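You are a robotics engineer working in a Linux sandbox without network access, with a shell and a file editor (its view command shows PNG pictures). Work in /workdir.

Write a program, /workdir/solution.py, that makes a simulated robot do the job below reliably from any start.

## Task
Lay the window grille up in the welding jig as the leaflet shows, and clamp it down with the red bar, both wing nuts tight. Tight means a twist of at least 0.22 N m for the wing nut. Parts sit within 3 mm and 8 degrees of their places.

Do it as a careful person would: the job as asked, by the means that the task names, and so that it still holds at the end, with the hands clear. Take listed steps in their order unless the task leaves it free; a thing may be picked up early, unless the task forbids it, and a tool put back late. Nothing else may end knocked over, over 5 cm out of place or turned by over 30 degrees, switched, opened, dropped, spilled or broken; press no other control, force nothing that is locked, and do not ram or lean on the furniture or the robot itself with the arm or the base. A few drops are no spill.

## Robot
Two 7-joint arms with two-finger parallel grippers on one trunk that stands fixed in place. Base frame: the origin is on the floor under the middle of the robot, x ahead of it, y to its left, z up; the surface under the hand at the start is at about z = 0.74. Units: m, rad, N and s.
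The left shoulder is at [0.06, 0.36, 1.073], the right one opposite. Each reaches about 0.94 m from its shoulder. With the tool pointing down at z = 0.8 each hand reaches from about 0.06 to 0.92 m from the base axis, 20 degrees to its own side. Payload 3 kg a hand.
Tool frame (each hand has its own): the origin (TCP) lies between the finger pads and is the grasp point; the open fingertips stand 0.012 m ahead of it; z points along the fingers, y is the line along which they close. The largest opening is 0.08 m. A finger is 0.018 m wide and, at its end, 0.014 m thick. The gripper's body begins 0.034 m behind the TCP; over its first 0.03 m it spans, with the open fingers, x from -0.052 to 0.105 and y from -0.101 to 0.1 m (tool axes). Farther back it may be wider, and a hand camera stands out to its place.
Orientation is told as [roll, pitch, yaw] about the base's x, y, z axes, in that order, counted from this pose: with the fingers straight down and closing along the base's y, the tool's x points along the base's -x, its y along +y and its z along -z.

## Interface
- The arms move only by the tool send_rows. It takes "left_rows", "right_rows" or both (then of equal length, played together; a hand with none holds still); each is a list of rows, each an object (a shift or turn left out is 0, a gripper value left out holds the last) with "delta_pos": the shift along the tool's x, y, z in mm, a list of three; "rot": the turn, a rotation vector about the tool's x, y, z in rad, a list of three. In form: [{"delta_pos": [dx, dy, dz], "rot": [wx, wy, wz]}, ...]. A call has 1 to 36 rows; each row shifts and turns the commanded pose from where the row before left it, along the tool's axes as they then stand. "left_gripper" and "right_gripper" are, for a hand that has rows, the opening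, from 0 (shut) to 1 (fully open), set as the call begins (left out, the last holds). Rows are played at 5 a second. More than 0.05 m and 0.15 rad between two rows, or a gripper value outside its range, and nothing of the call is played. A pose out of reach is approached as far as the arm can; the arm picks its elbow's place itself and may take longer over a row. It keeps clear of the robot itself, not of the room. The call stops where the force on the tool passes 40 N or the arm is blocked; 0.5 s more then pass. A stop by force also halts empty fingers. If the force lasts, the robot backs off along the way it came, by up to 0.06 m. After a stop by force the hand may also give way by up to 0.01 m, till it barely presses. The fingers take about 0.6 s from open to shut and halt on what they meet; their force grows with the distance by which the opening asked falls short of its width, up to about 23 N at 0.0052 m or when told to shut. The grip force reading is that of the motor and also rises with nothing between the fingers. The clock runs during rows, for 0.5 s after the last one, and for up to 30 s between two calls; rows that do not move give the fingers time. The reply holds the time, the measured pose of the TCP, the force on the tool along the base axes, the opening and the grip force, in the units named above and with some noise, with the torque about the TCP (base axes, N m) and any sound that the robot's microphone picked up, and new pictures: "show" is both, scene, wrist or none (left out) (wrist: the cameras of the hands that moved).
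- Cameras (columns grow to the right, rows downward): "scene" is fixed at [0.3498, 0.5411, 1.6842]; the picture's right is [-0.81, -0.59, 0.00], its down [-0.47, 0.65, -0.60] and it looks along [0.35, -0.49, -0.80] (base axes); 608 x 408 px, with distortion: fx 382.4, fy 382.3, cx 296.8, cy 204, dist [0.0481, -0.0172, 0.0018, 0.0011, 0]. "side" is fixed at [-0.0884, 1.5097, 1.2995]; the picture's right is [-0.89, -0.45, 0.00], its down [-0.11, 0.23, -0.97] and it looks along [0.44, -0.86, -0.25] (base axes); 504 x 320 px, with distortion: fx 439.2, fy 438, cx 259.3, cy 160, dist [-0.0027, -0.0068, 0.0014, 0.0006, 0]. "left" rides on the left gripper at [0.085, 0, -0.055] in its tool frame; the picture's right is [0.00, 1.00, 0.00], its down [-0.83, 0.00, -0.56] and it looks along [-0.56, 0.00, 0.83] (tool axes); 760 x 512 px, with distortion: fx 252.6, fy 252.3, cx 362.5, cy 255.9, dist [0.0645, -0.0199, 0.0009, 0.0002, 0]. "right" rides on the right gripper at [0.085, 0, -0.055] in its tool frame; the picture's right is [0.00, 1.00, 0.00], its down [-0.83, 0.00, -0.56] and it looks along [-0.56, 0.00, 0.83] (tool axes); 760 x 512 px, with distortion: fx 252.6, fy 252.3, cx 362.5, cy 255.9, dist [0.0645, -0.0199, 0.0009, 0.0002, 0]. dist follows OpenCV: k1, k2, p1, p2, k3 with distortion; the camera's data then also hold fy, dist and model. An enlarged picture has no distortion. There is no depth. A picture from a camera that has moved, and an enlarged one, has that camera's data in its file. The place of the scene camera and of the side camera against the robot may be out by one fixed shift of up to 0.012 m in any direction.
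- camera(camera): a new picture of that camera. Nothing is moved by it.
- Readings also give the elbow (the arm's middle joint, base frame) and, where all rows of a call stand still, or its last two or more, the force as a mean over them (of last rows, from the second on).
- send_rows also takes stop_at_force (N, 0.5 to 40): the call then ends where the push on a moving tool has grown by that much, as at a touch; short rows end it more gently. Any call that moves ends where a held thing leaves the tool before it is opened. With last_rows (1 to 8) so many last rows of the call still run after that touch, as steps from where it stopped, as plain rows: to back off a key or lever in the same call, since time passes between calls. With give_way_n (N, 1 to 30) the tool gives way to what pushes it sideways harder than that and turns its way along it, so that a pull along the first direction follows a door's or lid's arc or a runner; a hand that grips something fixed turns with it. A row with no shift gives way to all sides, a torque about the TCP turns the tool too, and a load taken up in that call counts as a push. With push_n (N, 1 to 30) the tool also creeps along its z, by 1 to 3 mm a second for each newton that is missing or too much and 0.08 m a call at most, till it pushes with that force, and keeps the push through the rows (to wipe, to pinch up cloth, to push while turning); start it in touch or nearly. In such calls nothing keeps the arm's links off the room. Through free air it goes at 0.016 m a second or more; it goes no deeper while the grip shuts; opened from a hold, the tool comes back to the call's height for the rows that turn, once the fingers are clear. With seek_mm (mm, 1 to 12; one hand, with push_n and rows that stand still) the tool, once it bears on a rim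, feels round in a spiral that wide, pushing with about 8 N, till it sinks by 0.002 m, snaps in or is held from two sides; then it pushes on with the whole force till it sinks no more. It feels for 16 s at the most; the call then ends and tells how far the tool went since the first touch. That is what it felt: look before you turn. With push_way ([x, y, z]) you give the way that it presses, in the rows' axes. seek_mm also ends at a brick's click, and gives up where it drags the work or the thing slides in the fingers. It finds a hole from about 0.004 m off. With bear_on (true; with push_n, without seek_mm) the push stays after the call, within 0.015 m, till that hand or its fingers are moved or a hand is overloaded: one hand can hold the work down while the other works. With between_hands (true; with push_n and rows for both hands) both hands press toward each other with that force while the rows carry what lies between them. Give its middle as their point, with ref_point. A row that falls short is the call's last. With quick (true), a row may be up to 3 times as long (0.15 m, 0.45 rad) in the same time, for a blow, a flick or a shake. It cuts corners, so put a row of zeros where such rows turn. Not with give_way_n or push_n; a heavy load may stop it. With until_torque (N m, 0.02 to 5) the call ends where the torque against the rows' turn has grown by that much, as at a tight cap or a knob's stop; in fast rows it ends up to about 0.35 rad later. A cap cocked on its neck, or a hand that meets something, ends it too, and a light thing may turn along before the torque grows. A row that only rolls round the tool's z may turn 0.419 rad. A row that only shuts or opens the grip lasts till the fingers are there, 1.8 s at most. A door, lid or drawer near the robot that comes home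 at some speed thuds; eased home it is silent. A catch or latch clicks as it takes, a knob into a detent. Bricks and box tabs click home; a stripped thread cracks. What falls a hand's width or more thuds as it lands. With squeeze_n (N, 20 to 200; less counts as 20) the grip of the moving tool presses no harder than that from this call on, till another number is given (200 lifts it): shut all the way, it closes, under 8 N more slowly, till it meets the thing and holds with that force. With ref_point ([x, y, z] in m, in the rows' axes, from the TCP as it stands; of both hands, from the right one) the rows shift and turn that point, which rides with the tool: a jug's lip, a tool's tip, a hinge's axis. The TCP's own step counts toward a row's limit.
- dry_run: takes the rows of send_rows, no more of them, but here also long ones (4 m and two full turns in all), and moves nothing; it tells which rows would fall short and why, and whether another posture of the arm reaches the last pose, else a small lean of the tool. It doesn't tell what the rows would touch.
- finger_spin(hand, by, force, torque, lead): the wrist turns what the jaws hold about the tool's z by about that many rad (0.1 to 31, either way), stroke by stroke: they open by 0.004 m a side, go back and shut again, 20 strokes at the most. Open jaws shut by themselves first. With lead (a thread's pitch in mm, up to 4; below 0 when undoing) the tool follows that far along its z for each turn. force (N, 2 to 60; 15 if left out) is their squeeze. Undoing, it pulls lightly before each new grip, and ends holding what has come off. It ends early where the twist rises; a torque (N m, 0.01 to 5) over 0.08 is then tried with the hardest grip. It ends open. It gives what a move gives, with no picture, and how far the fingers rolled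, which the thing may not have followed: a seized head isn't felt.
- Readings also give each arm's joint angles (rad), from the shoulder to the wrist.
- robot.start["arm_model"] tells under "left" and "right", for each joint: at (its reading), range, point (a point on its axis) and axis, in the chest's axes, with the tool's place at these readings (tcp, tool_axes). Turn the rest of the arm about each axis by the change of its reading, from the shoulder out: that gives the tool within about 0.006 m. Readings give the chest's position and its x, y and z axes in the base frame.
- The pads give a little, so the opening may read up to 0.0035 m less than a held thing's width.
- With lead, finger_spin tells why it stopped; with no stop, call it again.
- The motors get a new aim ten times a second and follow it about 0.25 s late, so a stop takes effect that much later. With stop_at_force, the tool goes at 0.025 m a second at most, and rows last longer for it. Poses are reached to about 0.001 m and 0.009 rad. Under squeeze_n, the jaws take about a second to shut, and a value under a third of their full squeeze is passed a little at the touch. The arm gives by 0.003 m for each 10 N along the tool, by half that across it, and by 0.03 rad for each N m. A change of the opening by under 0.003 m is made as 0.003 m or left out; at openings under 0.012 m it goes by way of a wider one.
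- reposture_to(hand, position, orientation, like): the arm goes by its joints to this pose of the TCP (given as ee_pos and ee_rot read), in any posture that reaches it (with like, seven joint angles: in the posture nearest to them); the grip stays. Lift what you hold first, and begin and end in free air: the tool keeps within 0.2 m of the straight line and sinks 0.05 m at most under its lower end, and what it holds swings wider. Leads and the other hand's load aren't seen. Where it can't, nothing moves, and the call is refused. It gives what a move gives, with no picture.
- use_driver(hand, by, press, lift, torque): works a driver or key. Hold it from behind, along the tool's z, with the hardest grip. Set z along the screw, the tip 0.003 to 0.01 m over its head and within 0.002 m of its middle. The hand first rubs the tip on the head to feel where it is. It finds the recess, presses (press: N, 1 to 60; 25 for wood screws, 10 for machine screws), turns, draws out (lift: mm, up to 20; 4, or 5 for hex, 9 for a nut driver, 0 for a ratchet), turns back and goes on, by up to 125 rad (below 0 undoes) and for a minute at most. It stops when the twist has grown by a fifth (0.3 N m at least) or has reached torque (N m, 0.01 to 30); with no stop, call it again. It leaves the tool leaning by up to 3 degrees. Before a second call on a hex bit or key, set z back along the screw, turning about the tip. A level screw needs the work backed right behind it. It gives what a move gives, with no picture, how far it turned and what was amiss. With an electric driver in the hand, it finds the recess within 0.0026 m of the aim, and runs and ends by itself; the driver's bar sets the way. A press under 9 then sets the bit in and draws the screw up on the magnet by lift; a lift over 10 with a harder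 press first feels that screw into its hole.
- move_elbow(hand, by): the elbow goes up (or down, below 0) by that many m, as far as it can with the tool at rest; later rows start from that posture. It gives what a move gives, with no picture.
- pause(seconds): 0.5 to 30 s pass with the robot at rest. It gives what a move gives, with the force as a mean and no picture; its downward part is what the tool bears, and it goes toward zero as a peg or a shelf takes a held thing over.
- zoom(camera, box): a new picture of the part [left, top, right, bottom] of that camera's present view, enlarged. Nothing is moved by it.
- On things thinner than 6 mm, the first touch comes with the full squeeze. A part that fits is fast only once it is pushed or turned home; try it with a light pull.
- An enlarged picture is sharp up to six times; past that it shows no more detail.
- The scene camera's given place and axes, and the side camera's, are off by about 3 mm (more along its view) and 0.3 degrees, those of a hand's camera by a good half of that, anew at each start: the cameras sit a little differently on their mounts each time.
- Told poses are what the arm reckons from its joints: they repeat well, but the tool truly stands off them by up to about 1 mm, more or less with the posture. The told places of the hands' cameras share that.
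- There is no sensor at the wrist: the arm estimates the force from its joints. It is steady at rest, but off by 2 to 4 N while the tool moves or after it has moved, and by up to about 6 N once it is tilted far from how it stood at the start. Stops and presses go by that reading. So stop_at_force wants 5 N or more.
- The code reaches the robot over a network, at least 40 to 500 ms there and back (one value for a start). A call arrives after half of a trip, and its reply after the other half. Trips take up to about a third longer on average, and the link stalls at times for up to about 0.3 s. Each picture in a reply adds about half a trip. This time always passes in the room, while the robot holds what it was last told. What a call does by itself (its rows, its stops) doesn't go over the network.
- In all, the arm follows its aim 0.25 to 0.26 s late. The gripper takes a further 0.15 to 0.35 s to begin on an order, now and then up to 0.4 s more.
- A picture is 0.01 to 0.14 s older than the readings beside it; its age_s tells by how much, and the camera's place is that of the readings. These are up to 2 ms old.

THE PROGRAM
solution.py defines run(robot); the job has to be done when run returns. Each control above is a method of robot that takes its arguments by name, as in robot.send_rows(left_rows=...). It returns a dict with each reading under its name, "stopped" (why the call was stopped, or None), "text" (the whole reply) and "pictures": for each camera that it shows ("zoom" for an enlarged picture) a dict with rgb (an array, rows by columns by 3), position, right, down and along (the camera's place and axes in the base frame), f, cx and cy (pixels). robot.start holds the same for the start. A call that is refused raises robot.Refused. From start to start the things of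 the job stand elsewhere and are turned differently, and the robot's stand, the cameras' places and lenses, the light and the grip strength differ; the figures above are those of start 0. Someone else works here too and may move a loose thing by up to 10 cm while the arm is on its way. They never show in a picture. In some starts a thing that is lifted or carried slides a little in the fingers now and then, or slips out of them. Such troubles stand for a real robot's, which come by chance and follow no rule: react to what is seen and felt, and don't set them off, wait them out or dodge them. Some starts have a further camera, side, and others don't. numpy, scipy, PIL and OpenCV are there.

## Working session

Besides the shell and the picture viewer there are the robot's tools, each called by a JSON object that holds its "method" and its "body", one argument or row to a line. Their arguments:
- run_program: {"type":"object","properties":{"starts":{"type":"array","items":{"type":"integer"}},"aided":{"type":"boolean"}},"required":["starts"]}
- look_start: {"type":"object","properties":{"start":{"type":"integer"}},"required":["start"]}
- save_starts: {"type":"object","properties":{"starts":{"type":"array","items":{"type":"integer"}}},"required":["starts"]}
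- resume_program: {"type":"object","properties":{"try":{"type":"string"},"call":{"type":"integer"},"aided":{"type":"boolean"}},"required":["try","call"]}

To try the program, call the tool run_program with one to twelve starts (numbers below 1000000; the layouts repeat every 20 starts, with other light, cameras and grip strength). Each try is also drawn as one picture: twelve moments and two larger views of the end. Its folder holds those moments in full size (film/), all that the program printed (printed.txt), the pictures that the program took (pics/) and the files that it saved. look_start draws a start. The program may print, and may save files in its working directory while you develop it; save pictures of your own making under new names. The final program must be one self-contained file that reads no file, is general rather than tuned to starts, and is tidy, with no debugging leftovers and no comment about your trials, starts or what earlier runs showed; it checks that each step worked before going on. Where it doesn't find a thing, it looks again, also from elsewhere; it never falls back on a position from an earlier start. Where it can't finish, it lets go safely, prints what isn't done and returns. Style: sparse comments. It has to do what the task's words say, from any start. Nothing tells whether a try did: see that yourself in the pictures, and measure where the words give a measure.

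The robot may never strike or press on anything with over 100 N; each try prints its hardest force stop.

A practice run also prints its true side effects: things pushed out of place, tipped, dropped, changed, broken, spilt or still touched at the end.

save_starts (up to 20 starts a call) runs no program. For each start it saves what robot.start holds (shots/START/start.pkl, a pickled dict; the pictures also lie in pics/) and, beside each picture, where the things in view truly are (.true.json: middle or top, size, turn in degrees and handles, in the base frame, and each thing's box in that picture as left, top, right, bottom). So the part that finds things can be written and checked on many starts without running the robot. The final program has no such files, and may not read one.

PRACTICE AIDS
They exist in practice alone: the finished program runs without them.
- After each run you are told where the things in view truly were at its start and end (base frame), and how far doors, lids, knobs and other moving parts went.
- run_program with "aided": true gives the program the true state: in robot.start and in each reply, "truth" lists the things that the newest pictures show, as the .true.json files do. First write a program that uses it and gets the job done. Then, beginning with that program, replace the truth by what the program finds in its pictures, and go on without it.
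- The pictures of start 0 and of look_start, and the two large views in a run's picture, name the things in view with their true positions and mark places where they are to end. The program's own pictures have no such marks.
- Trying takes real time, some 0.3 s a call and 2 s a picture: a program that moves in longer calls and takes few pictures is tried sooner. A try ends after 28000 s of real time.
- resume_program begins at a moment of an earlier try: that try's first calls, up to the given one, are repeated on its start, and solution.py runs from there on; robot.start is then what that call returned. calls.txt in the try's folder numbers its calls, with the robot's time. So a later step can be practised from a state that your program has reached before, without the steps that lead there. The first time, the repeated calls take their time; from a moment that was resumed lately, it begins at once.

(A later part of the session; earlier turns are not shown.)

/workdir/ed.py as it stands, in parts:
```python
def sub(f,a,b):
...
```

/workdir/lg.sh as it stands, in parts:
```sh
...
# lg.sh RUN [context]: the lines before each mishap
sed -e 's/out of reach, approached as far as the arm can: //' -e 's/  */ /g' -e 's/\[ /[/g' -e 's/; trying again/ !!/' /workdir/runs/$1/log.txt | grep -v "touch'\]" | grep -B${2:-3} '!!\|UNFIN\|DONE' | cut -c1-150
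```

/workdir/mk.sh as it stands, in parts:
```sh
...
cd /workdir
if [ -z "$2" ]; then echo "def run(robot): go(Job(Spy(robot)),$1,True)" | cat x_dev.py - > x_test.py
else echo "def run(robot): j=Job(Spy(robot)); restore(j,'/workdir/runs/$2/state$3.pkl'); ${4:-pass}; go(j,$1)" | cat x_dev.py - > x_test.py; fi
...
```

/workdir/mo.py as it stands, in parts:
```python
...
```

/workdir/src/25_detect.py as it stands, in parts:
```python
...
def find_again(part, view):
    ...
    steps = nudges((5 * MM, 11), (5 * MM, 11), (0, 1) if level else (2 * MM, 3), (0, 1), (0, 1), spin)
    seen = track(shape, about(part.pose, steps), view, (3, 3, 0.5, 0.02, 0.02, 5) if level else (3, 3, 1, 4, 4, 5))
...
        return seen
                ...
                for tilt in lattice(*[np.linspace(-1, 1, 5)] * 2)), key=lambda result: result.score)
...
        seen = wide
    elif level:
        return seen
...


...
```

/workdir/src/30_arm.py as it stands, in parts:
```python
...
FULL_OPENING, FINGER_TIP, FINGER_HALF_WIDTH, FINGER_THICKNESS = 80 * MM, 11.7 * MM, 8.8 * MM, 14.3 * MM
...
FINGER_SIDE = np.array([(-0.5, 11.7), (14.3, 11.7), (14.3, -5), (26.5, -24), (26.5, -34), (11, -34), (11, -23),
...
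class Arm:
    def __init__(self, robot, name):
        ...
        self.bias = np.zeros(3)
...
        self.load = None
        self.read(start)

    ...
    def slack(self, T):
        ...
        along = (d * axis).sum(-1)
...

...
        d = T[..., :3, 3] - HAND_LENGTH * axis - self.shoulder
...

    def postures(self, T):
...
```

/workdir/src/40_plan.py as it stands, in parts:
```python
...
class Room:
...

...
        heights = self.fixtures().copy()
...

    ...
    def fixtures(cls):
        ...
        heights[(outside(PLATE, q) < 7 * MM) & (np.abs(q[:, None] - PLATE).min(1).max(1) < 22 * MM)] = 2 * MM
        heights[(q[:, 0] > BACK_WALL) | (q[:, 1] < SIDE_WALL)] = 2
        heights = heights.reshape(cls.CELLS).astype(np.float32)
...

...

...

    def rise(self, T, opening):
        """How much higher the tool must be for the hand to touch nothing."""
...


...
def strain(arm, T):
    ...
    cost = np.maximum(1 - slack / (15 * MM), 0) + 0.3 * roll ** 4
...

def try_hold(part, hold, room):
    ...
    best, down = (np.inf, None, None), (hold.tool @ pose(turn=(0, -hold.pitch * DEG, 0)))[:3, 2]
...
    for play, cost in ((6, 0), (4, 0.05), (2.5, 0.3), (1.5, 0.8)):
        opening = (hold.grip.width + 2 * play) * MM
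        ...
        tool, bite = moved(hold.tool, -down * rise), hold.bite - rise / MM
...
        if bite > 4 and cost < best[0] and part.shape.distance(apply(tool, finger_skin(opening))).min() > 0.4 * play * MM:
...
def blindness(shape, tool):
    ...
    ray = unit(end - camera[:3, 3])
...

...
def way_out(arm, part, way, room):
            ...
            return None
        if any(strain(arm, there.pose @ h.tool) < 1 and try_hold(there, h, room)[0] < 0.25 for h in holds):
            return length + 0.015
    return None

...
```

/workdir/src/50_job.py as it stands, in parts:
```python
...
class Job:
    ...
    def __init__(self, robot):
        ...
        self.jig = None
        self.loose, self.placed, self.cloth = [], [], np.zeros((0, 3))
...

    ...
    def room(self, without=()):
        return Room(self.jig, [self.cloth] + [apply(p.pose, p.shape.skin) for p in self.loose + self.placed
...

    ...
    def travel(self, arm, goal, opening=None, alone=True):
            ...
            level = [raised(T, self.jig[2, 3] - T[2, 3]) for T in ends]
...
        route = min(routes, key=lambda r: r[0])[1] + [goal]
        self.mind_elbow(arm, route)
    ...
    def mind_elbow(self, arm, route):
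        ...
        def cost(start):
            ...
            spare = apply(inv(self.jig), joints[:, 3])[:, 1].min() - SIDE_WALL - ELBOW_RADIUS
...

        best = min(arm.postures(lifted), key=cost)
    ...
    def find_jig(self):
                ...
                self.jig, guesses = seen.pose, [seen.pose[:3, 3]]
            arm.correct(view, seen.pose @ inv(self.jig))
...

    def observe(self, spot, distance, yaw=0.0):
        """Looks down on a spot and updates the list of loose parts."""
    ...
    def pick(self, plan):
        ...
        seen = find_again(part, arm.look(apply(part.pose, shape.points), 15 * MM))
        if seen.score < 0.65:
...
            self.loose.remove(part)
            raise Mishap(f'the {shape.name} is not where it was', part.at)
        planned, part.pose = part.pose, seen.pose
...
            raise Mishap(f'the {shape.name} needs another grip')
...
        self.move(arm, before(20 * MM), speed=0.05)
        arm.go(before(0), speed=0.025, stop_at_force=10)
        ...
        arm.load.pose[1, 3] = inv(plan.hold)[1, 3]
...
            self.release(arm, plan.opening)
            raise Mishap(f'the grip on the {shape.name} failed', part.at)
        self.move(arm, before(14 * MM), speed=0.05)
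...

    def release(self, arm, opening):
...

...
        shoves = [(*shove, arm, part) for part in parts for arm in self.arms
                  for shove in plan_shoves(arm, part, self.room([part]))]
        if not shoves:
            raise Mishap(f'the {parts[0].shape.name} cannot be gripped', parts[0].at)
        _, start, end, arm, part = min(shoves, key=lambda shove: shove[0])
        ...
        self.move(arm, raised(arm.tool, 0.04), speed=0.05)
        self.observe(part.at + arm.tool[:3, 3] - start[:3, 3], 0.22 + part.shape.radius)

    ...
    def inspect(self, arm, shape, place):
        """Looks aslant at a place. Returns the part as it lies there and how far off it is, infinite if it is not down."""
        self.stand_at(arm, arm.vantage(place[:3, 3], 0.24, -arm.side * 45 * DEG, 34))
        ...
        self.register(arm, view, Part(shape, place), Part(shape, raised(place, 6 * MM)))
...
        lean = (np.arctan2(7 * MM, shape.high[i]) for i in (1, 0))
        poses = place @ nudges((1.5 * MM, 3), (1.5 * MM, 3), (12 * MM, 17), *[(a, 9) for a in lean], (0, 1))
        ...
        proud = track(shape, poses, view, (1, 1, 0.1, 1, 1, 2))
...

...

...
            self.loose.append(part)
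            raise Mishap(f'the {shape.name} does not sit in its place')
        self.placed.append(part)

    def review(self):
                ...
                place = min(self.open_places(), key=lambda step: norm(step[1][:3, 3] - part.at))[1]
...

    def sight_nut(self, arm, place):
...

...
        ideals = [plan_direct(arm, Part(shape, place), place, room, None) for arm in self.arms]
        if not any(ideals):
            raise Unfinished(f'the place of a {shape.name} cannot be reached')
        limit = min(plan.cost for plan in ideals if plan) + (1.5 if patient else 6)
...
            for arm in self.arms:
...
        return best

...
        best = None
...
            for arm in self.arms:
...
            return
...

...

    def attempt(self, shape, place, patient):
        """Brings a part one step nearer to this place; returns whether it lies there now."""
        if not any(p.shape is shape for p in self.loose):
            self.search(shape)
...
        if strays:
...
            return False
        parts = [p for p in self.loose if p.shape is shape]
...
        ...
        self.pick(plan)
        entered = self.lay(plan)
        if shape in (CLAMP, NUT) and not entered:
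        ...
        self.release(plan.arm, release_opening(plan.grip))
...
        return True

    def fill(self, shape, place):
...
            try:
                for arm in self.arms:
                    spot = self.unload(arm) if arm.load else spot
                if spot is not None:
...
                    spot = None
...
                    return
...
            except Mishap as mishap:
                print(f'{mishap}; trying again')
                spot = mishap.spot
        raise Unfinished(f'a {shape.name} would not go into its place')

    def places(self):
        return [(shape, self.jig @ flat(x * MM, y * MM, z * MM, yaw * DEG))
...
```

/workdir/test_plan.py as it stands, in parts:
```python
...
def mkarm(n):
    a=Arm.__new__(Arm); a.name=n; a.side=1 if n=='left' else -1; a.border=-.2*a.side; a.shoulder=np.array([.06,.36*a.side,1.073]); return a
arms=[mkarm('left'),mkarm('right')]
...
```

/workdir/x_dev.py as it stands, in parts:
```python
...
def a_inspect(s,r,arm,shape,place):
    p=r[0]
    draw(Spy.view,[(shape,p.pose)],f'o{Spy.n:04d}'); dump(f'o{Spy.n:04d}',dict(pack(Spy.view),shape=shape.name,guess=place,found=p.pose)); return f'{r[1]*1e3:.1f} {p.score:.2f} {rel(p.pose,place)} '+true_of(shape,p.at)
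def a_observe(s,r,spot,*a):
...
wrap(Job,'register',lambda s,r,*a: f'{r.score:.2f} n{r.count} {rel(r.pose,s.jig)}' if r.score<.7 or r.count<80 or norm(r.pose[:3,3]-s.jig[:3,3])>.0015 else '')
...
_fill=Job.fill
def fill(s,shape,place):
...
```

```bash
cd /workdir; export OMP_NUM_THREADS=1 OPENBLAS_NUM_THREADS=1
cat > e1.py <<'EOF'
from ed import sub
# close-up fit
sub('src/25_detect.py','''(3, 3, 0.1, 0.02, 0.02, 5) if level else (3, 3, 1, 4, 4, 5))
    if seen.score > 0.85 and level:''','''(3, 3, 0.5, 0.02, 0.02, 5) if level else (3, 3, 1, 4, 4, 5))
    if level and seen.score > (0.72 if shape in BARS else 0.85):''')
sub('src/25_detect.py','''    if wide.score < seen.score + 0.08 and level:
        return seen
    wide = max(wide, seen, key=lambda result: result.score)
    both = fit(shape, wide.pose, [view, part.view], (5, 5, 5, 6, 6, 6))
    return fit(shape, both.pose, [view], (3, 3, 0.3, 2, 2, 3), (1.2, 0.7)) if both.score > 0.65 else wide
''','''    if wide.score > max(seen.score + 0.06, 0.76):
        seen = wide
    elif level:
        return seen
    both = fit(shape, seen.pose, [view, part.view], (5, 5, 5, 6, 6, 6))
    return fit(shape, both.pose, [view], (3, 3, 0.3, 1, 1, 3), (1.2, 0.7)) if both.score > 0.65 else seen
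''')
# arm limits
sub('src/30_arm.py','''ARM_LENGTH, WRIST_OFFSET, HAND_LENGTH = 0.7194, 0.088, 0.207''','''UPPER_ARM, FOREARM, FOREARM_CRANK, WRIST_OFFSET, HAND_LENGTH = 0.3266, 0.3928, 12.1 * DEG, 0.088, 0.207''')
sub('src/30_arm.py','''        return ARM_LENGTH - np.hypot(norm(d - along[..., None] * axis) - WRIST_OFFSET, along)
''','''        return UPPER_ARM + FOREARM - np.hypot(norm(d - along[..., None] * axis) - WRIST_OFFSET, along)

    def wrist_bend(self, T):
        """How much steeper than the forearm the tool points."""
        axis, span = T[..., :3, 2], UPPER_ARM + FOREARM - np.maximum(self.slack(T), MM)
        d = T[..., :3, 3] - HAND_LENGTH * axis - self.shoulder
        steepness = np.arctan2(-axis[..., 2], (axis[..., :2] * unit(d[..., :2])).sum(-1))
        rise = np.arcsin(np.clip((d[..., 2] - WRIST_OFFSET * np.cos(steepness)) / span, -1, 1))
        fall = np.arccos(np.clip((span ** 2 + FOREARM ** 2 - UPPER_ARM ** 2) / (2 * span * FOREARM), -1, 1))
        return steepness - fall + rise - FOREARM_CRANK
''')
sub('src/30_arm.py','''        self.load = None
        self.read(start)''','''        self.border = 0.0
        self.load = None
        self.read(start)''')
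sub('src/40_plan.py','''    return np.where((slack > 2 * MM) & (roll < 1) & (T[..., 2, 2] < -0.55), cost, np.inf)''','''    own_side = (arm.side * (apply_each(T, np.outer([0, -HAND_LENGTH], UP))[..., 1] - arm.border) > 0).all(-1)
    able = (slack > 2 * MM) & (roll < 1) & (T[..., 2, 2] < -0.55) & (arm.wrist_bend(T) > 6 * DEG)
    return np.where(able & own_side, cost, np.inf)''')
sub('src/50_job.py','''            arm.correct(view, seen.pose @ inv(self.jig))

    def observe''','''            arm.correct(view, seen.pose @ inv(self.jig))
            arm.border = self.jig[1, 3] - 0.2 * arm.side

    def observe''')
sub('src/40_plan.py','''(q[:, 1] < SIDE_WALL)] = 0.6''','''(q[:, 1] < SIDE_WALL)] = 2''')
sub('src/50_job.py','''            height = self.jig[2, 3] + 9 * MM + max(room.depth(apply(T, points), wide=True)
                                                   for T in arm.path(level[1:], 0.06, level[0]))
            routes.append((height + 0.2 * retreat, [raised(T, max(height - T[2, 3], 0)) for T in ends]))
''','''            depths = np.array([room.depth(apply(T, points), wide=True) for T in arm.path(level[1:], 0.06, level[0])])
            height = self.jig[2, 3] + 9 * MM + depths[depths < 1].max(initial=0)
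            ends = [raised(T, max(height - T[2, 3], 0)) for T in ends]
            strained = np.isinf(strain(arm, np.array(arm.path(ends[1:], 0.06, ends[0]))))
            routes.append((height + 0.2 * retreat + 0.02 * (depths > 1).sum() + 0.005 * strained.sum(), ends))
''')
sub('src/50_job.py','''            return max(-spare, 0) / (5 * MM) + np.abs(angles[:, 2]).max() ** 2 + 0.3 * np.abs(start - arm.angles).max()
''','''            beyond = np.abs(angles - np.clip(angles, *arm.linkage.limits.T)).max()
            return (max(-spare, 0) / (5 * MM) + 10 * beyond + np.abs(angles[:, 2]).max() ** 2
                    + 0.3 * np.abs(start - arm.angles).max())
''')
# holds
sub('src/40_plan.py','''    return 4 * ray[0] ** 2 if ray @ camera[:3, 1] > -0.64 else np.inf''','''    in_view = ray @ camera[:3, 1] > -0.64 and (end - camera[:3, 3]) @ camera[:3, 2] > 22 * MM
    return 4 * ray[0] ** 2 if in_view else np.inf''')
sub('src/40_plan.py','''    def __init__(self, jig, obstacles):
        self.into = inv(jig)''','''    def __init__(self, jig, obstacles, failures=()):
        self.into, self.failures = inv(jig), failures''')
sub('src/40_plan.py','''    def rise(self, T, opening):''','''    def failures_near(self, T):
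        """How often a grip like this one has failed."""
        return sum(norm((T - U)[:3, 3]) < 10 * MM and abs(T[:3, 1] @ U[:3, 1]) > 0.95 for U in self.failures)

    def rise(self, T, opening):''')
sub('src/40_plan.py','''    for play, cost in ((6, 0), (4, 0.05), (2.5, 0.3), (1.5, 0.8)):''','''    doubt = 0.8 * room.failures_near(part.pose @ hold.tool) if room else 0
    for play, cost in ((6, 0), (4, 0.05), (2.5, 0.3), (1.5, 0.8)):''')
sub('src/40_plan.py','''        cost += weakness(hold.pitch, bite) - weakness(hold.pitch, hold.bite)''','''        cost += doubt + weakness(hold.pitch, bite) - weakness(hold.pitch, hold.bite)''')
sub('src/50_job.py','''                                              if p not in without])''','''                                              if p not in without], self.failures)''')
sub('src/50_job.py','''        self.loose, self.placed, self.cloth = [], [], np.zeros((0, 3))''','''        self.loose, self.placed, self.cloth = [], [], np.zeros((0, 3))
        self.failures = []''')
sub('src/50_job.py','''        if seen.score < 0.65:
            raise Mishap(f'the {shape.name} is not where it was', part.at)''','''        if seen.score < 0.65:
            self.failures.append(before(0))
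            self.loose.remove(part)
            raise Mishap(f'the {shape.name} is not where it was', part.at)''')
sub('src/50_job.py','''        if norm(turn_between(planned, part.pose)) > 8 * DEG or self.room([part]).rise(before(0), plan.opening) > 2 * MM:
            raise Mishap(f'the {shape.name} needs another grip')
''','''        rise = max(self.room([part]).rise(before(0), plan.opening), 0)
        if norm(turn_between(planned, part.pose)) > 8 * DEG or rise > 2 * MM:
            raise Mishap(f'the {shape.name} needs another grip')
        plan.hold = inv(part.pose) @ before(rise)
        self.failures.append(before(0))
''')
sub('src/50_job.py','''        if arm.width < 0.4 * MM or abs(arm.width / MM + 1.5 - plan.grip.width) > 4:''','''        if arm.width < 0.4 * MM or not -7.5 < arm.width / MM - plan.grip.width < 2.5:''')
sub('src/50_job.py','''        self.move(arm, before(14 * MM), speed=0.05)
''','''        self.move(arm, before(14 * MM), speed=0.05)
        self.failures.pop()
''')
# inspect
sub('src/50_job.py','''        seated = fit(shape, place, [view], (1, 1, 0.05, 0.02, 0.02, 2), (1.2, 0.8, 0.5))
''','''        steps = nudges((3.5 * MM, 11), (3.5 * MM, 11), (0, 1), (0, 1), (0, 1), (MM / shape.radius, 3))
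        seated = track(shape, about(place, steps), view, (1, 1, 0.05, 0.02, 0.02, 2))
''')
sub('src/50_job.py','''        if seated.score > max(proud.score, 0.5) and gap(shape, seated.pose, place)[0] < 2.5 * MM:
            return Part(shape, seated.pose, seated.score), True
        return Part(shape, proud.pose, proud.score, view), False
''','''        best = proud if proud.score > seated.score and gap(shape, proud.pose, place)[1] > 2.5 * MM else seated
        if best.score < 0.55:
            raise Mishap(f'the {shape.name} is not seen in its place', place[:3, 3])
        part = Part(shape, best.pose, best.score, view)
        sideways = norm(part.at - place[:3, 3]) if shape is RING else gap(shape, part.pose, place)[0]
        return part, (sideways if best is seated else np.inf)

    def nudge(self, arm, part, place):
        """Pushes a seated ring or scroll out against its rail, to leave room for the part that comes next to it."""
        out = self.jig[:3, 0] * np.sign(place[0, 3] - self.jig[0, 3])
        touch = apply(place, [0, -4 * MM * (part.shape is SCROLL), 3 * MM + FINGER_TIP])
        end = tool_at(touch - out * (part.shape.high[0] + FINGER_HALF_WIDTH - 0.7 * MM), yaw_of(self.jig))
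        start = moved(end, -out * 8 * MM)
        self.travel(arm, raised(start, 15 * MM), 0)
        arm.go(start, end, start, speed=0.01, stop_at_force=12)
        self.move(arm, raised(start, 0.03), speed=0.05)

    def confirm(self, arm, shape, place):
        """Counts the part as placed if it is seen to sit in its place."""
        part, offset = self.inspect(arm, shape, place)
        inward = (place[0, 3] - part.at[0]) * np.sign(place[0, 3] - self.jig[0, 3])
        beside = apply(self.jig, apply(inv(self.jig), place[:3, 3]) * [-1 if shape is SCROLL else 0, 1, 1])
        if (shape in (RING, SCROLL) and np.isfinite(offset) and inward > (0.8 if shape is RING else 1.3) * MM
                and all(norm(p.at - beside) > 0.01 for p in self.placed)):
            self.nudge(max(self.arms, key=lambda a: a.slack(tool_at(beside))), part, place)
            part, offset = self.inspect(arm, shape, place)
        if offset > 2.3 * MM:
            self.loose.append(part)
            raise Mishap(f'the {shape.name} does not sit in its place')
        self.placed.append(part)
''')
sub('src/50_job.py','''Returns the part as it lies there, and whether it is seated."""''','''Returns the part as it lies there and how far off it is, infinite if it is not down."""''')
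sub('src/50_job.py','''                part, seated = self.inspect(arm, shape, place)
                (self.placed if seated else self.loose).append(part)
''','''                with contextlib.suppress(Mishap):
                    self.confirm(arm, shape, place)
''')
sub('src/50_job.py','''        part, seated = self.inspect(plan.arm, shape, place)
        if not seated:
            self.loose.append(part)
            raise Mishap(f'the {shape.name} does not sit in its place')
        self.placed.append(part)
        return True
''','''        self.confirm(plan.arm, shape, place)
        return True
''')
s=open('/workdir/src/50_job.py').read()
a=s.index('    def choose('); b=s.index('        entered = self.lay(plan)')
s=s[:a]+'''    def choose(self, parts, place, patient):
        """The best plan that takes one of these parts straight to the place, unless a regrip promises much better."""
        shape, room, best = parts[0].shape, self.room(without=self.loose), None
        ideals = [plan_direct(arm, Part(shape, place), place, room, None) for arm in self.arms]
        if not any(ideals):
            raise Unfinished(f'the place of a {shape.name} cannot be reached')
        limit = min(plan.cost for plan in ideals if plan) + (1.5 if patient else 6)
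        for part in parts:
            room = self.room([part])
            for arm in self.arms:
                best = plan_direct(arm, part, place, room, room, best.cost if best else limit) or best
        return best

    def fetch(self, parts, place):
        """Moves one of these parts to where it is easier to take."""
        best = None
        for part in parts:
            room, spot = self.room([part]), self.free_spot(part)
            for arm in self.arms:
                best = plan_fetch(arm, part, place, spot, self.jig, room, best.cost if best else np.inf) or best
        if not best:
            self.shove(parts)
            return
        self.pick(best)
        self.put_down(best.arm, best.goal)
        self.observe(best.goal[:3, 3], 0.2 + best.part.shape.radius)

    def in_jig(self, part):
        return outside(PLATE, apply(inv(self.jig) @ part.pose, part.shape.sparse)).min() < -5 * MM

    def attempt(self, shape, place, patient):
        """Brings a part one step nearer to this place; returns whether it lies there now."""
        if not any(p.shape is shape for p in self.loose):
            self.search(shape)
        strays = [p for p in self.loose if p.shape is not shape and p.score > 0.75 and self.in_jig(p)]
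        if strays:
            self.fetch(strays, self.jig)
            return False
        parts = [p for p in self.loose if p.shape is shape]
        parts = [p for p in parts if self.in_jig(p)] or parts
        for part in parts:
            if shape is not NUT and norm(part.at - place[:3, 3]) < 1.5 * MM and tilt_of(part.pose) < DEG:
                self.loose.remove(part)
                self.confirm(self.nearer(part.at), shape, place)
                return True
        plan = self.choose(parts, place, patient)
        if not plan:
            self.fetch(parts, place)
            return False
        self.pick(plan)
'''+s[b:]
a=s.index('    def fill('); b=s.index('    def places(')
s=s[:a]+'''    def fill(self, shape, place):
        spot, regrips, self.failures = None, 0, []
        for tries in range(18):
            try:
                for arm in self.arms:
                    spot = self.unload(arm) if arm.load else spot
                if spot is not None:
                    self.observe(spot, 0.22 + shape.radius, (0, 0, 0.6, -0.6)[tries % 4])
                    spot = None
                if self.attempt(shape, place, regrips < 2):
                    return
                regrips += 1
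            except Mishap as mishap:
                print(f'{mishap}; trying again')
                spot = mishap.spot
        raise Unfinished(f'a {shape.name} would not go into its place')

'''+s[b:]
open('/workdir/src/50_job.py','w').write(s)
sub('src/50_job.py','''    def shove(self, shape):
        """Pushes a part that cannot be gripped where it lies into the open."""
        parts = [p for p in self.loose if p.shape is shape]
''','''    def shove(self, parts):
        """Pushes one of these parts, which cannot be gripped where they lie, into the open."""
''')
sub('src/50_job.py','''f'no {shape.name} can be gripped', parts[0].at''','''f'the {parts[0].shape.name} cannot be gripped', parts[0].at''')
sub('src/50_job.py','''- start[:3, 3], 0.22 + shape.radius)''','''- start[:3, 3], 0.22 + part.shape.radius)''')
sub('x_dev.py',"wrap(Job,'choose',lambda s,r,*a: f'{r[1]} {desc(r[0])}')","""_pick=Job.pick
def pick(s,plan): print(f'  #{Spy.n} pick',desc(plan),'to',plan.goal[:2,3]*1e3); _pick(s,plan)
Job.pick=pick""")
sub('x_dev.py',"return f'{r[1]} {p.score:.2f} {rel(p.pose,place)} '","return f'{r[1]*1e3:.1f} {p.score:.2f} {rel(p.pose,place)} '")
sub('test_plan.py',"a.shoulder=np","a.border=-.2*a.side; a.shoulder=np")
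EOF
python e1.py; sh mk.sh 9; python test_plan.py 9 6 | cut -c1-150
```

```text
layout 9
  long rail 90.5 0 ['l c7.4 g30/90/12 o24 tcp7 p-10 roll20 sl2', 'r c5.6 g30/90/12 o24 tcp7 p-15 roll15 sl13'] 0.7s
  long rail -90.5 0 ['l c1.4 g18/90/12 o24 tcp7 p10 roll0 sl71', 'r c1.4 g18/90/12 o24 tcp7 p10 roll0 sl98'] 0.1s
  plain bar 0 -103.5 ['l c2.2 g-18/90/12 o24 tcp8 p25 roll0 sl21', 'r c0.6 g-18/90/12 o24 tcp7 p10 roll0 sl48'] 0.1s
  plain bar 0 103.5 ['l c0.6 g18/90/12 o24 tcp7 p10 roll0 sl31', 'r c1.7 g24/90/12 o24 tcp8 p20 roll0 sl8'] 0.1s
  twisted bar 0 -34.5 ['l c0.4 g0/90/12 o24 tcp7 p10 roll0 sl14', 'r c0.1 g0/90/12 o24 tcp6 p0 roll0 sl41'] 0.0s
  twisted bar 0 34.5 ['l c0.1 g0/90/12 o24 tcp6 p0 roll0 sl19', 'r c0.2 g6/90/12 o24 tcp6 p-5 roll0 sl21'] 0.0s
  scroll 42.2 -69 ['l c3.5 g0/90/52 o64 tcp15 p35 roll0 sl8', 'r c0.9 g0/0/16 o19 tcp6 p-5 roll0 sl17'] 0.0s
  scroll -42.2 -69 ['l c1.4 g0/90/52 o64 tcp13 p-5 roll0 sl16', 'r c0.9 g0/0/16 o19 tcp6 p0 roll0 sl89'] 0.0s
  scroll 42.2 69 ['l c1.5 g0/90/52 o64 tcp13 p-5 roll0 sl13', 'r c2.2 g0/90/52 o64 tcp15 p-25 roll0 sl19'] 0.0s
  scroll -42.2 69 ['l c0.9 g0/0/16 o19 tcp6 p0 roll0 sl68', 'r c0.9 g0/0/16 o19 tcp6 p0 roll0 sl35'] 0.0s
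  ring 56.3 0 ['l c2.0 g0/20/56 o68 tcp14 p-20 roll0 sl14', 'r c1.7 g0/160/56 o68 tcp14 p-15 roll0 sl17'] 0.3s
  ring -56.3 0 ['l c1.3 g0/120/56 o68 tcp12 p0 roll0 sl53', 'r c1.3 g0/0/56 o68 tcp12 p0 roll0 sl77'] 0.5s
  diamond 0 0 ['l c1.3 g0/135/39 o51 tcp13 p-5 roll0 sl20', 'r c1.3 g0/135/39 o51 tcp12 p0 roll0 sl28'] 0.1s
  spear tip 117 -34.5 ['none', 'r c2.3 g0/121/21 o33 tcp13 p35 roll0 sl19'] 0.0s
  spear tip 117 34.5 ['l c3.3 g0/59/21 o33 tcp13 p40 roll0 sl7', 'r c4.0 g-17/90/12 o24 tcp13 p40 roll0 sl9'] 0.0s
  clamp bar 0 0 ['l c2.5 g-42/90/22 o34 tcp4 p0 roll0 sl24', 'r c2.5 g-42/90/22 o34 tcp4 p0 roll0 sl45'] 0.0s
  wing nut 0 -130.1 ['none', 'r c0.0 g0/0/40 o52 tcp13 p0 roll0 sl77'] 0.0s
  wing nut 0 130.1 ['l c0.0 g0/0/40 o52 tcp13 p0 roll0 sl61', 'none'] 0.0s
layout 6
  long rail 90.5 0 ['l c5.6 g-30/90/12 o24 tcp7 p-15 roll15 sl13', 'r c7.3 g30/90/12 o24 tcp7 p-10 roll20 sl3'] 0.1s
  long rail -90.5 0 ['l c1.4 g-18/90/12 o24 tcp7 p10 roll0 sl97', 'r c1.4 g-18/90/12 o24 tcp7 p10 roll0 sl72'] 0.1s
  plain bar 0 -103.5 ['l c1.8 g-24/90/12 o24 tcp8 p25 roll0 sl17', 'r c0.6 g-18/90/12 o24 tcp7 p10 roll0 sl31'] 0.1s
  plain bar 0 103.5 ['l c0.6 g18/90/12 o24 tcp7 p10 roll0 sl48', 'r c2.2 g18/90/12 o24 tcp8 p25 roll0 sl22'] 0.1s
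  twisted bar 0 -34.5 ['l c0.2 g-6/90/12 o24 tcp6 p-5 roll0 sl20', 'r c0.1 g0/90/12 o24 tcp6 p0 roll0 sl20'] 0.0s
  twisted bar 0 34.5 ['l c0.1 g0/90/12 o24 tcp6 p0 roll0 sl40', 'r c0.4 g0/90/12 o24 tcp7 p10 roll0 sl15'] 0.0s
  scroll 42.2 -69 ['l c2.2 g0/90/52 o64 tcp15 p-25 roll0 sl19', 'r c1.5 g0/90/52 o64 tcp13 p-5 roll0 sl14'] 0.0s
  scroll -42.2 -69 ['l c0.9 g0/0/16 o19 tcp6 p0 roll0 sl34', 'r c0.9 g0/0/16 o19 tcp6 p0 roll0 sl69'] 0.0s
  scroll 42.2 69 ['l c0.9 g0/0/16 o19 tcp6 p-5 roll0 sl17', 'r c3.4 g0/90/52 o64 tcp15 p35 roll0 sl8'] 0.0s
  scroll -42.2 69 ['l c0.9 g0/0/16 o19 tcp6 p0 roll0 sl89', 'r c1.3 g0/0/16 o19 tcp6 p0 roll0 sl8'] 0.0s
  ring 56.3 0 ['l c1.7 g0/20/56 o68 tcp14 p-15 roll0 sl16', 'r c2.0 g0/40/56 o68 tcp14 p-20 roll0 sl14'] 0.4s
  ring -56.3 0 ['l c1.3 g0/0/56 o68 tcp12 p0 roll0 sl77', 'r c1.3 g0/60/56 o68 tcp12 p0 roll0 sl53'] 0.5s
  diamond 0 0 ['l c1.3 g0/135/39 o51 tcp12 p0 roll0 sl27', 'r c1.3 g0/135/39 o51 tcp13 p-5 roll0 sl21'] 0.1s
  spear tip 117 -34.5 ['l c4.0 g-17/90/12 o24 tcp13 p40 roll0 sl9', 'r c3.3 g0/121/21 o33 tcp13 p40 roll0 sl7'] 0.0s
  spear tip 117 34.5 ['l c2.3 g0/59/21 o33 tcp13 p35 roll0 sl19', 'none'] 0.0s
  clamp bar 0 0 ['l c2.5 g-42/90/22 o34 tcp4 p0 roll0 sl44', 'r c2.5 g-42/90/22 o34 tcp4 p0 roll0 sl24'] 0.0s
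  wing nut 0 -130.1 ['none', 'r c0.0 g0/0/40 o52 tcp13 p0 roll0 sl62'] 0.0s
  wing nut 0 130.1 ['l c0.0 g0/0/40 o52 tcp13 p0 roll0 sl77', 'none'] 0.0s
```

```bash
cd /workdir; export OMP_NUM_THREADS=1 OPENBLAS_NUM_THREADS=1
cat > e1.py <<'EOF'
from ed import sub
sub('src/40_plan.py','''        if any(strain(arm, there.pose @ h.tool) < 1 and try_hold(there, h, room)[0] < 0.25 for h in holds):
            return length + 0.015
''','''        for hold in holds:
            cost, _, opening = try_hold(there, hold, room)
            if cost + strain(arm, there.pose @ hold.tool) < 1 and opening / MM > hold.grip.width + 7:
                return length + 0.015
''')
EOF
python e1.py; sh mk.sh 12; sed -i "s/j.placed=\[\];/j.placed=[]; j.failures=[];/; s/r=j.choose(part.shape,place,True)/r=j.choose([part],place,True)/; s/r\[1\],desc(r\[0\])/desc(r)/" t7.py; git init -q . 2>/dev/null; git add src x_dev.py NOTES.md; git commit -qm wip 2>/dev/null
```

```text
bash: git: command not found
```

{"method": "run_program", "body": {
  "starts": [47,49,53,56],
  "aided": true
}}

```text
start 47: the program ran to its end; ended at 1417 s after 527 calls; force stops 0; side effects: none; picture: runs/026_start47/film.png
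truly, at the start (base frame, m): long rail middle [0.725, 0.301, 0.756], turned -90.0 degrees; long rail middle [0.725, 0.337, 0.756], turned -90.0 degrees; plain bar middle [0.725, 0.229, 0.756], turned -90.0 degrees; plain bar middle [0.725, 0.265, 0.756], turned -90.0 degrees; twisted bar middle [0.725, 0.157, 0.756], turned -90.0 degrees; twisted bar middle [0.725, 0.193, 0.756], turned -90.0 degrees; iron scroll middle [0.823, -0.235, 0.756], turned -90.0 degrees; iron scroll middle [0.894, -0.343, 0.754], turned -65.0 degrees; iron scroll middle [0.891, -0.466, 0.753], turned -4.0 degrees; iron scroll middle [0.709, -0.235, 0.756], turned -90.0 degrees; iron ring middle [0.723, -0.321, 0.756], turned -90.0 degrees; iron ring middle [0.723, -0.407, 0.756], turned -90.0 degrees; brass diamond middle [0.609, -0.235, 0.756], turned -90.0 degrees; brass spear tip middle [0.447, -0.254, 0.746], turned 111.0 degrees; brass spear tip middle [0.601, -0.406, 0.756], turned -24.0 degrees; clamp bar middle [0.646, 0.423, 0.744], turned 91.0 degrees
truly, at the end (base frame, m): long rail middle [0.616, -0.024, 0.762], turned -180.0 degrees; long rail middle [0.797, -0.025, 0.762], turned -180.0 degrees; plain bar middle [0.706, 0.079, 0.762], turned -90.0 degrees; plain bar middle [0.707, -0.129, 0.762], turned -90.0 degrees; twisted bar middle [0.706, 0.01, 0.762], turned -90.0 degrees; twisted bar middle [0.707, -0.06, 0.762], turned -90.0 degrees; iron scroll middle [0.664, -0.094, 0.762], turned 90.0 degrees; iron scroll middle [0.749, 0.045, 0.762], turned -90.0 degrees; iron scroll middle [0.664, 0.045, 0.762], turned -90.0 degrees; iron scroll middle [0.749, -0.094, 0.762], turned 90.0 degrees; iron ring middle [0.763, -0.025, 0.762], turned -34.0 degrees; iron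 ring middle [0.65, -0.025, 0.762], turned -53.0 degrees; brass diamond middle [0.707, -0.025, 0.762], turned -89.0 degrees; brass spear tip middle [0.824, 0.01, 0.762], turned -90.0 degrees; brass spear tip middle [0.824, -0.06, 0.762], turned -90.0 degrees; clamp bar middle [0.707, -0.025, 0.772], turned 0.0 degrees
DONE 527 mishaps 3 elbow 0.220 cpu 93

start 49: the program ran to its end; ended at 261 s after 57 calls; force stops 0; side effects: none; picture: runs/026_start49/film.png
truly, at the start (base frame, m): long rail middle [0.746, 0.294, 0.756], turned 95.0 degrees; long rail middle [0.775, 0.337, 0.756], turned -90.0 degrees; plain bar middle [0.775, 0.229, 0.756], turned -90.0 degrees; plain bar middle [0.8, 0.419, 0.746], turned -90.0 degrees; twisted bar middle [0.775, 0.157, 0.756], turned -90.0 degrees; twisted bar middle [0.775, 0.193, 0.756], turned -90.0 degrees; iron scroll middle [0.873, -0.235, 0.756], turned -90.0 degrees; iron scroll middle [0.912, -0.342, 0.756], turned 128.0 degrees; iron scroll middle [0.907, -0.462, 0.754], turned 4.0 degrees; iron scroll middle [0.759, -0.235, 0.756], turned -90.0 degrees; iron ring middle [0.773, -0.321, 0.756], turned -90.0 degrees; iron ring middle [0.806, -0.444, 0.756], turned 15.0 degrees; brass diamond middle [0.551, -0.151, 0.746], turned -112.0 degrees; brass spear tip middle [0.606, -0.376, 0.751], turned -16.0 degrees; brass spear tip middle [0.569, -0.238, 0.746], turned 114.0 degrees; clamp bar middle [0.775, 0.377, 0.754], turned -90.0 degrees
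truly, at the end (base frame, m): long rail middle [0.847, -0.025, 0.764], turned 0.0 degrees; long rail middle [0.775, 0.337, 0.756], turned -90.0 degrees; plain bar middle [0.775, 0.229, 0.756], turned -90.0 degrees; plain bar middle [0.8, 0.419, 0.746], turned -90.0 degrees; twisted bar middle [0.775, 0.157, 0.756], turned -90.0 degrees; twisted bar middle [0.775, 0.193, 0.756], turned -90.0 degrees; iron scroll middle [0.873, -0.235, 0.756], turned -90.0 degrees; iron scroll middle [0.912, -0.342, 0.756], turned 128.0 degrees; iron scroll middle [0.907, -0.462, 0.754], turned 4.0 degrees; iron scroll middle [0.759, -0.235, 0.756], turned -90.0 degrees; iron ring middle [0.773, -0.321, 0.756], turned -90.0 degrees; iron ring middle [0.806, -0.444, 0.756], turned 15.0 degrees; brass diamond middle [0.551, -0.151, 0.746], turned -112.0 degrees; brass spear tip middle [0.606, -0.376, 0.751], turned -16.0 degrees; brass spear tip middle [0.569, -0.238, 0.746], turned 114.0 degrees; clamp bar middle [0.775, 0.377, 0.754], turned -90.0 degrees
UNFINISHED 57 Unfinished('the long rail cannot be gripped')

start 53: the program ran to its end; ended at 1498 s after 584 calls; force stops 0; side effects: none; picture: runs/026_start53/film.png
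truly, at the start (base frame, m): long rail middle [0.718, 0.425, 0.746], turned 92.0 degrees; long rail middle [0.725, 0.337, 0.756], turned -90.0 degrees; plain bar middle [0.725, 0.229, 0.756], turned -90.0 degrees; plain bar middle [0.789, 0.27, 0.756], turned -92.0 degrees; twisted bar middle [0.725, 0.157, 0.756], turned -90.0 degrees; twisted bar middle [0.725, 0.193, 0.756], turned -90.0 degrees; iron scroll middle [0.823, -0.235, 0.756], turned -90.0 degrees; iron scroll middle [0.823, -0.321, 0.756], turned -90.0 degrees; iron scroll middle [0.888, -0.423, 0.755], turned 126.0 degrees; iron scroll middle [0.709, -0.235, 0.756], turned -90.0 degrees; iron ring middle [0.71, -0.332, 0.756], turned 84.0 degrees; iron ring middle [0.757, -0.461, 0.754], turned 84.0 degrees; brass diamond middle [0.467, -0.148, 0.746], turned -63.0 degrees; brass spear tip middle [0.606, -0.355, 0.756], turned -177.0 degrees; brass spear tip middle [0.551, -0.304, 0.75], turned 41.0 degrees; clamp bar middle [0.725, 0.377, 0.754], turned -90.0 degrees
truly, at the end (base frame, m): long rail middle [0.616, -0.025, 0.762], turned 0.0 degrees; long rail middle [0.798, -0.025, 0.762], turned -180.0 degrees; plain bar middle [0.707, 0.079, 0.762], turned -90.0 degrees; plain bar middle [0.708, -0.129, 0.762], turned -90.0 degrees; twisted bar middle [0.707, 0.01, 0.762], turned -90.0 degrees; twisted bar middle [0.707, -0.06, 0.762], turned -90.0 degrees; iron scroll middle [0.749, 0.044, 0.762], turned -90.0 degrees; iron scroll middle [0.75, -0.094, 0.762], turned 90.0 degrees; iron scroll middle [0.665, 0.045, 0.762], turned -90.0 degrees; iron scroll middle [0.665, -0.094, 0.762], turned 90.0 degrees; iron ring middle [0.763, -0.024, 0.762], turned 118.0 degrees; iron ring middle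 [0.651, -0.025, 0.762], turned 82.0 degrees; brass diamond middle [0.707, -0.025, 0.762], turned -90.0 degrees; brass spear tip middle [0.825, -0.059, 0.762], turned -90.0 degrees; brass spear tip middle [0.825, 0.009, 0.762], turned -90.0 degrees; clamp bar middle [0.707, -0.025, 0.772], turned -180.0 degrees
UNFINISHED 584 Unfinished('a wing nut would not go into its place')

start 56: the program ran to its end; ended at 1257 s after 545 calls; force stops 0; side effects: none; picture: runs/026_start56/film.png
truly, at the start (base frame, m): long rail middle [0.775, 0.351, 0.756], turned -90.0 degrees; long rail middle [0.775, 0.387, 0.756], turned -90.0 degrees; plain bar middle [0.775, 0.279, 0.756], turned -90.0 degrees; plain bar middle [0.867, 0.313, 0.756], turned 93.0 degrees; twisted bar middle [0.775, 0.207, 0.756], turned -90.0 degrees; twisted bar middle [0.775, 0.243, 0.756], turned -90.0 degrees; iron scroll middle [0.873, -0.185, 0.756], turned -90.0 degrees; iron scroll middle [0.925, -0.271, 0.756], turned -96.0 degrees; iron scroll middle [0.895, -0.382, 0.756], turned 134.0 degrees; iron scroll middle [0.759, -0.185, 0.756], turned -90.0 degrees; iron ring middle [0.773, -0.271, 0.756], turned -90.0 degrees; iron ring middle [0.773, -0.357, 0.756], turned -90.0 degrees; brass diamond middle [0.486, -0.257, 0.746], turned -122.0 degrees; brass spear tip middle [0.692, -0.284, 0.756], turned -52.0 degrees; brass spear tip middle [0.608, -0.174, 0.752], turned -22.0 degrees; clamp bar middle [0.775, 0.427, 0.754], turned -90.0 degrees
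truly, at the end (base frame, m): long rail middle [0.666, 0.025, 0.762], turned -180.0 degrees; long rail middle [0.848, 0.025, 0.762], turned -180.0 degrees; plain bar middle [0.757, -0.079, 0.762], turned 90.0 degrees; plain bar middle [0.758, 0.129, 0.762], turned -90.0 degrees; twisted bar middle [0.757, 0.06, 0.762], turned -90.0 degrees; twisted bar middle [0.758, -0.01, 0.762], turned -90.0 degrees; iron scroll middle [0.715, -0.044, 0.762], turned 89.0 degrees; iron scroll middle [0.715, 0.094, 0.762], turned -90.0 degrees; iron scroll middle [0.799, 0.095, 0.762], turned -90.0 degrees; iron scroll middle [0.8, -0.044, 0.762], turned 90.0 degrees; iron ring middle [0.7, 0.025, 0.762], turned -56.0 degrees; iron ring middle [0.813, 0.025, 0.762], turned -75.0 degrees; brass diamond middle [0.757, 0.025, 0.762], turned -178.0 degrees; brass spear tip middle [0.538, 0.002, 0.746], turned -78.0 degrees; brass spear tip middle [0.608, -0.174, 0.752], turned -21.0 degrees; clamp bar middle [0.775, 0.427, 0.754], turned -90.0 degrees
UNFINISHED 545 Unfinished('a spear tip would not go into its place')
```

```bash
cd /workdir; mkdir -p bak; cp -r src bak/src026; F="sed -e 's/out of reach, approached as far as the arm can: //' -e 's/  */ /g' -e 's/\[ /[/g'"; echo "$F \$@ | cut -c1-150" > sq.sh; chmod +x sq.sh; sed -n '4,30p' runs/026_start49/log.txt | ./sq.sh; echo; grep -A16 "== 1[67] wing" runs/026_start53/log.txt | ./sq.sh | tail -24; echo; grep -A12 "== 13 spear" runs/026_start56/log.txt | ./sq.sh; for s in 47 53 56; do ./lg.sh 026_start$s 2 | grep -v "^--"; done
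```

```text
#17 == 0 long rail cpu22
 #17 pick l c6.6 at[744. 293.7 753.5] t0 g-30/90/12 o24 tcp8 p-10 roll20 sl3 to [847.5 -25.5]
 #20 again 0.94 [0.6 -0.7 -0.4][-0. 0. 0.] true [0.746, 0.294, 0.756] y95.0 t0
 #23 grip 11.7
 #26 track 0.88 [-0.2 -0.3 0.6][0.4 0. 0. ]
 #26 track 0.84 [0.1 -0.4 -0. ][0. 0. -0.1]
 #28 track 0.83 [-0.2 0.6 0. ][0.1 0.1 -0. ]
 #28 track 0.81 [-0. 0.5 -0. ][0. -0. -0.]
 #30 lower True [-0.4 -0.2 -0.8][-0.1 0. -0.2] F[1. 0.5 -1.2] w11.7 partz 15.3
 #34 track 0.55 [-3.5 -0.1 -0. ][-0. 0. 0.3]
 #34 track 0.58 [-1.6 -0.5 -3. ][0.8 -0.2 0.1]
 #34 inspect inf 0.58 [-1.6 -0.5 4.5][-0.1 -38. -0.2] true [0.847, -0.025, 0.764] y0.0 t46
the long rail does not sit in its place; trying again
the long rail cannot be gripped; trying again
 #37 observe cl88 lo95 lo91/t41 pl99 pl78 tw79 tw67 sc94 sc93 sc90 sc88/t12 ri91 ri90 di87 sp95/t34 sp73 wi83 wi83
the long rail cannot be gripped; trying again
 #39 observe cl88 lo95 lo74 pl99 pl78 tw94 tw79 sc96 sc89/t12 sc85 sc80 ri91 ri90 di87 sp95/t34 sp73 wi83 wi83
 #41 track 0.62 [-3.7 -0.4 0. ][0. -0. -0.1]
 #41 track 0.62 [-1.2 -0. -3. ][0.9 -0.3 0.1]
 #41 inspect inf 0.62 [-1.2 -0. 4.5][-0. -38.1 -0.2] true [0.847, -0.025, 0.764] y0.0 t46
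the long rail does not sit in its place; trying again
the long rail cannot be gripped; trying again
 #43 observe cl88 lo95 lo91/t43 pl98 tw77 tw75 sc96 sc89/t12 sc85 sc80/t29 ri100/t30 ri91 di87 sp95/t34 sp73 wi83 wi83
the long rail cannot be gripped; trying again
 #45 observe cl88 lo95 lo91/t42 pl99 tw75 tw70 sc96 sc89/t12 sc85 ri100/t30 ri91 di87 sp95/t34 sp73 wi83 wi83
the long rail cannot be gripped; trying again
 #47 observe cl88 lo95 lo78/t42 pl99 tw94 tw75 sc96 sc89/t12 sc85 ri100/t30 ri91 di87 sp95/t34 sp73 wi83 wi83

 #345 reposture [-0.2 -0.2 -0. 2.6 -0. 0.8 -0.2]
 #347 again 0.96 [0. 0. 0.7][-0. -0. -0.2] 
 #350 grip 39.3
 #353 track 0.93 [-0.2 0.2 -0.2][-0.8 -0.1 0. ]
 #355 track 0.88 [-0. 0.1 -0.2][-0.6 -0.4 0.4]
 #357 lower True [-0.5 0.4 0.9][0.3 0.3 0.1] F[-2.9 0.2 5.1] w39.3 partz 33.4
 #362 track 0.96 [-0. 0.1 -1.7][0. 0. -44.]
#362 == 17 wing nut cpu68
 #362 pick r c5.0 at[624.6 -481.1 749.2] t123 g0/0/40 o52 tcp6 p57 roll68 sl74 to [489.7 -5.6]
 #364 again 0.95 [0.1 -0.1 0.7][0.7 -0.5 -0.2] 
 #367 grip 39.2
 #374 observe wi73/t123
 #374 pick r c4.5 at[488.3 -15.8 749.1] t123 g0/0/40 o52 tcp6 p67 roll58 sl72 to [489.7 -5.6]
 #376 again 0.95 [0.8 -0.2 1. ][2.4 -0.5 -1.4] 
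 #379 grip 39.1
 #386 observe wi75/t123
 #386 pick r c4.5 at[487.2 -18.2 748.9] t123 g0/0/40 o52 tcp6 p67 roll58 sl72 to [489.7 -5.6]
 #388 again 0.95 [0.7 -0. 1.2][2.5 -0.6 -1.3] 
 #391 grip 39.1
 #398 observe wi74/t123
 #398 pick r c4.5 at[487. -18.3 748.8] t123 g0/0/40 o52 tcp5 p67 roll58 sl72 to [489.7 -5.6]
 #400 again 0.97 [0.3 -0.2 1.2][2.4 -0.2 -0.7] 
 #403 grip 39.1
 #410 observe wi72/t123

#292 == 13 spear tip cpu54
 #292 pick r c0.0 at[689.9 -284.1 754. ] t0 g0/121/21 o33 tcp7 p0 roll0 sl194 to [537.3 4.1]
 #294 again 0.98 [-1.4 0.3 0.3][0. 0. -0.] true [0.692, -0.284, 0.756] y-52.0 t0
 #297 grip 20.4
 #304 reposture [0.5 0.5 0.2 2. -0.2 0.6 0.1]
 #307 observe cl89 sp89/t40 sp81 wi81 wi67
 #307 pick r c0.0 at[536.4 2.2 744. ] t0 g0/121/21 o33 tcp7 p0 roll0 sl194 to [537.3 4.1]
 #310 again 0.97 [0.1 1.1 0.5][0. -0. -0.1] true [0.539, 0.003, 0.746] y-78.0 t0
 #313 grip 20.2
 #321 observe cl89 sp89/t40 sp81 wi81 wi67
 #321 pick r c0.0 at[535.8 1.8 744. ] t0 g0/121/21 o33 tcp7 p-0 roll0 sl194 to [537.3 4.1]
 #324 again 0.98 [0.2 1.2 0.4][-0. -0. -0.3] true [0.538, 0.002, 0.746] y-79.0 t0
 #327 grip 20.6
 #67 pick l c0.5 at[724.9 230.2 754.5] t0 g-18/90/12 o24 tcp8 p10 roll0 sl78 to [706.9 79.7]
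 #69 again 0.49 [-16.5 2.6 -0. ][-0. 0. -0.] true [0.697, 0.22, 0.756] y-90.0 t0
the plain bar is not where it was !!
 #261 track 0.82 [-1.4 -1.6 -0. ][-6.1 7.4 -1.2]
 #261 inspect inf 0.82 [-1.4 -1.6 7.5][-13.2 0.4 -0.3] true [0.763, -0.025, 0.768] y-56.0 t13
the ring does not sit in its place !!
 #280 track 0.92 [-1.5 0.7 -1.5][19.3 7.2 0.9]
 #280 inspect inf 0.92 [-1.5 0.7 6. ][12.3 0.1 0.1] true [0.762, -0.024, 0.768] y-2.0 t13
the ring does not sit in its place !!
 stroke [0.05, 0.01, 0.18] [-0.7 -1.7 1.2] 0.0178 35.80605860486834
 #526 track 0.92 [-1. -0.1 -2.4][0. 0. 11.8]
DONE 527 mishaps 3 elbow 0.220 cpu 93
 #223 pick r c1.3 at[757.7 -462.4 750.7] t16 g0/140/56 o68 tcp12 p-0 roll0 sl121 to [650.9 -25.8]
 #225 again 0.97 [-0.7 0.3 1.9][1.6 0.4 -0.6] true [0.757, -0.461, 0.754] y84.0 t18
the ring needs another grip !!
 #299 track 0.94 [-1. -1.5 -1.5][22.6 27.5 -4.2]
 #299 inspect inf 0.94 [-1. -1.5 6. ][-0.1 18.2 -0.6] true [0.823, 0.008, 0.768] y-91.0 t18
the spear tip does not sit in its place !!
 #577 grip 39.2
 #584 observe wi73/t123
UNFINISHED 584 Unfinished('a wing nut would not go into its place') 
 #254 track 0.90 [-0.5 -1.2 -1.5][-5.6 7. -0.7]
 #254 inspect inf 0.90 [-0.5 -1.2 6. ][-12.7 -0.1 0. ] true [0.7, 0.024, 0.768] y-58.0 t13
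the ring does not sit in its place !!
 #537 grip 20.4
 #545 observe cl89 sp89/t40 sp83 wi81 wi67
UNFINISHED 545 Unfinished('a spear tip would not go into its place') 
```

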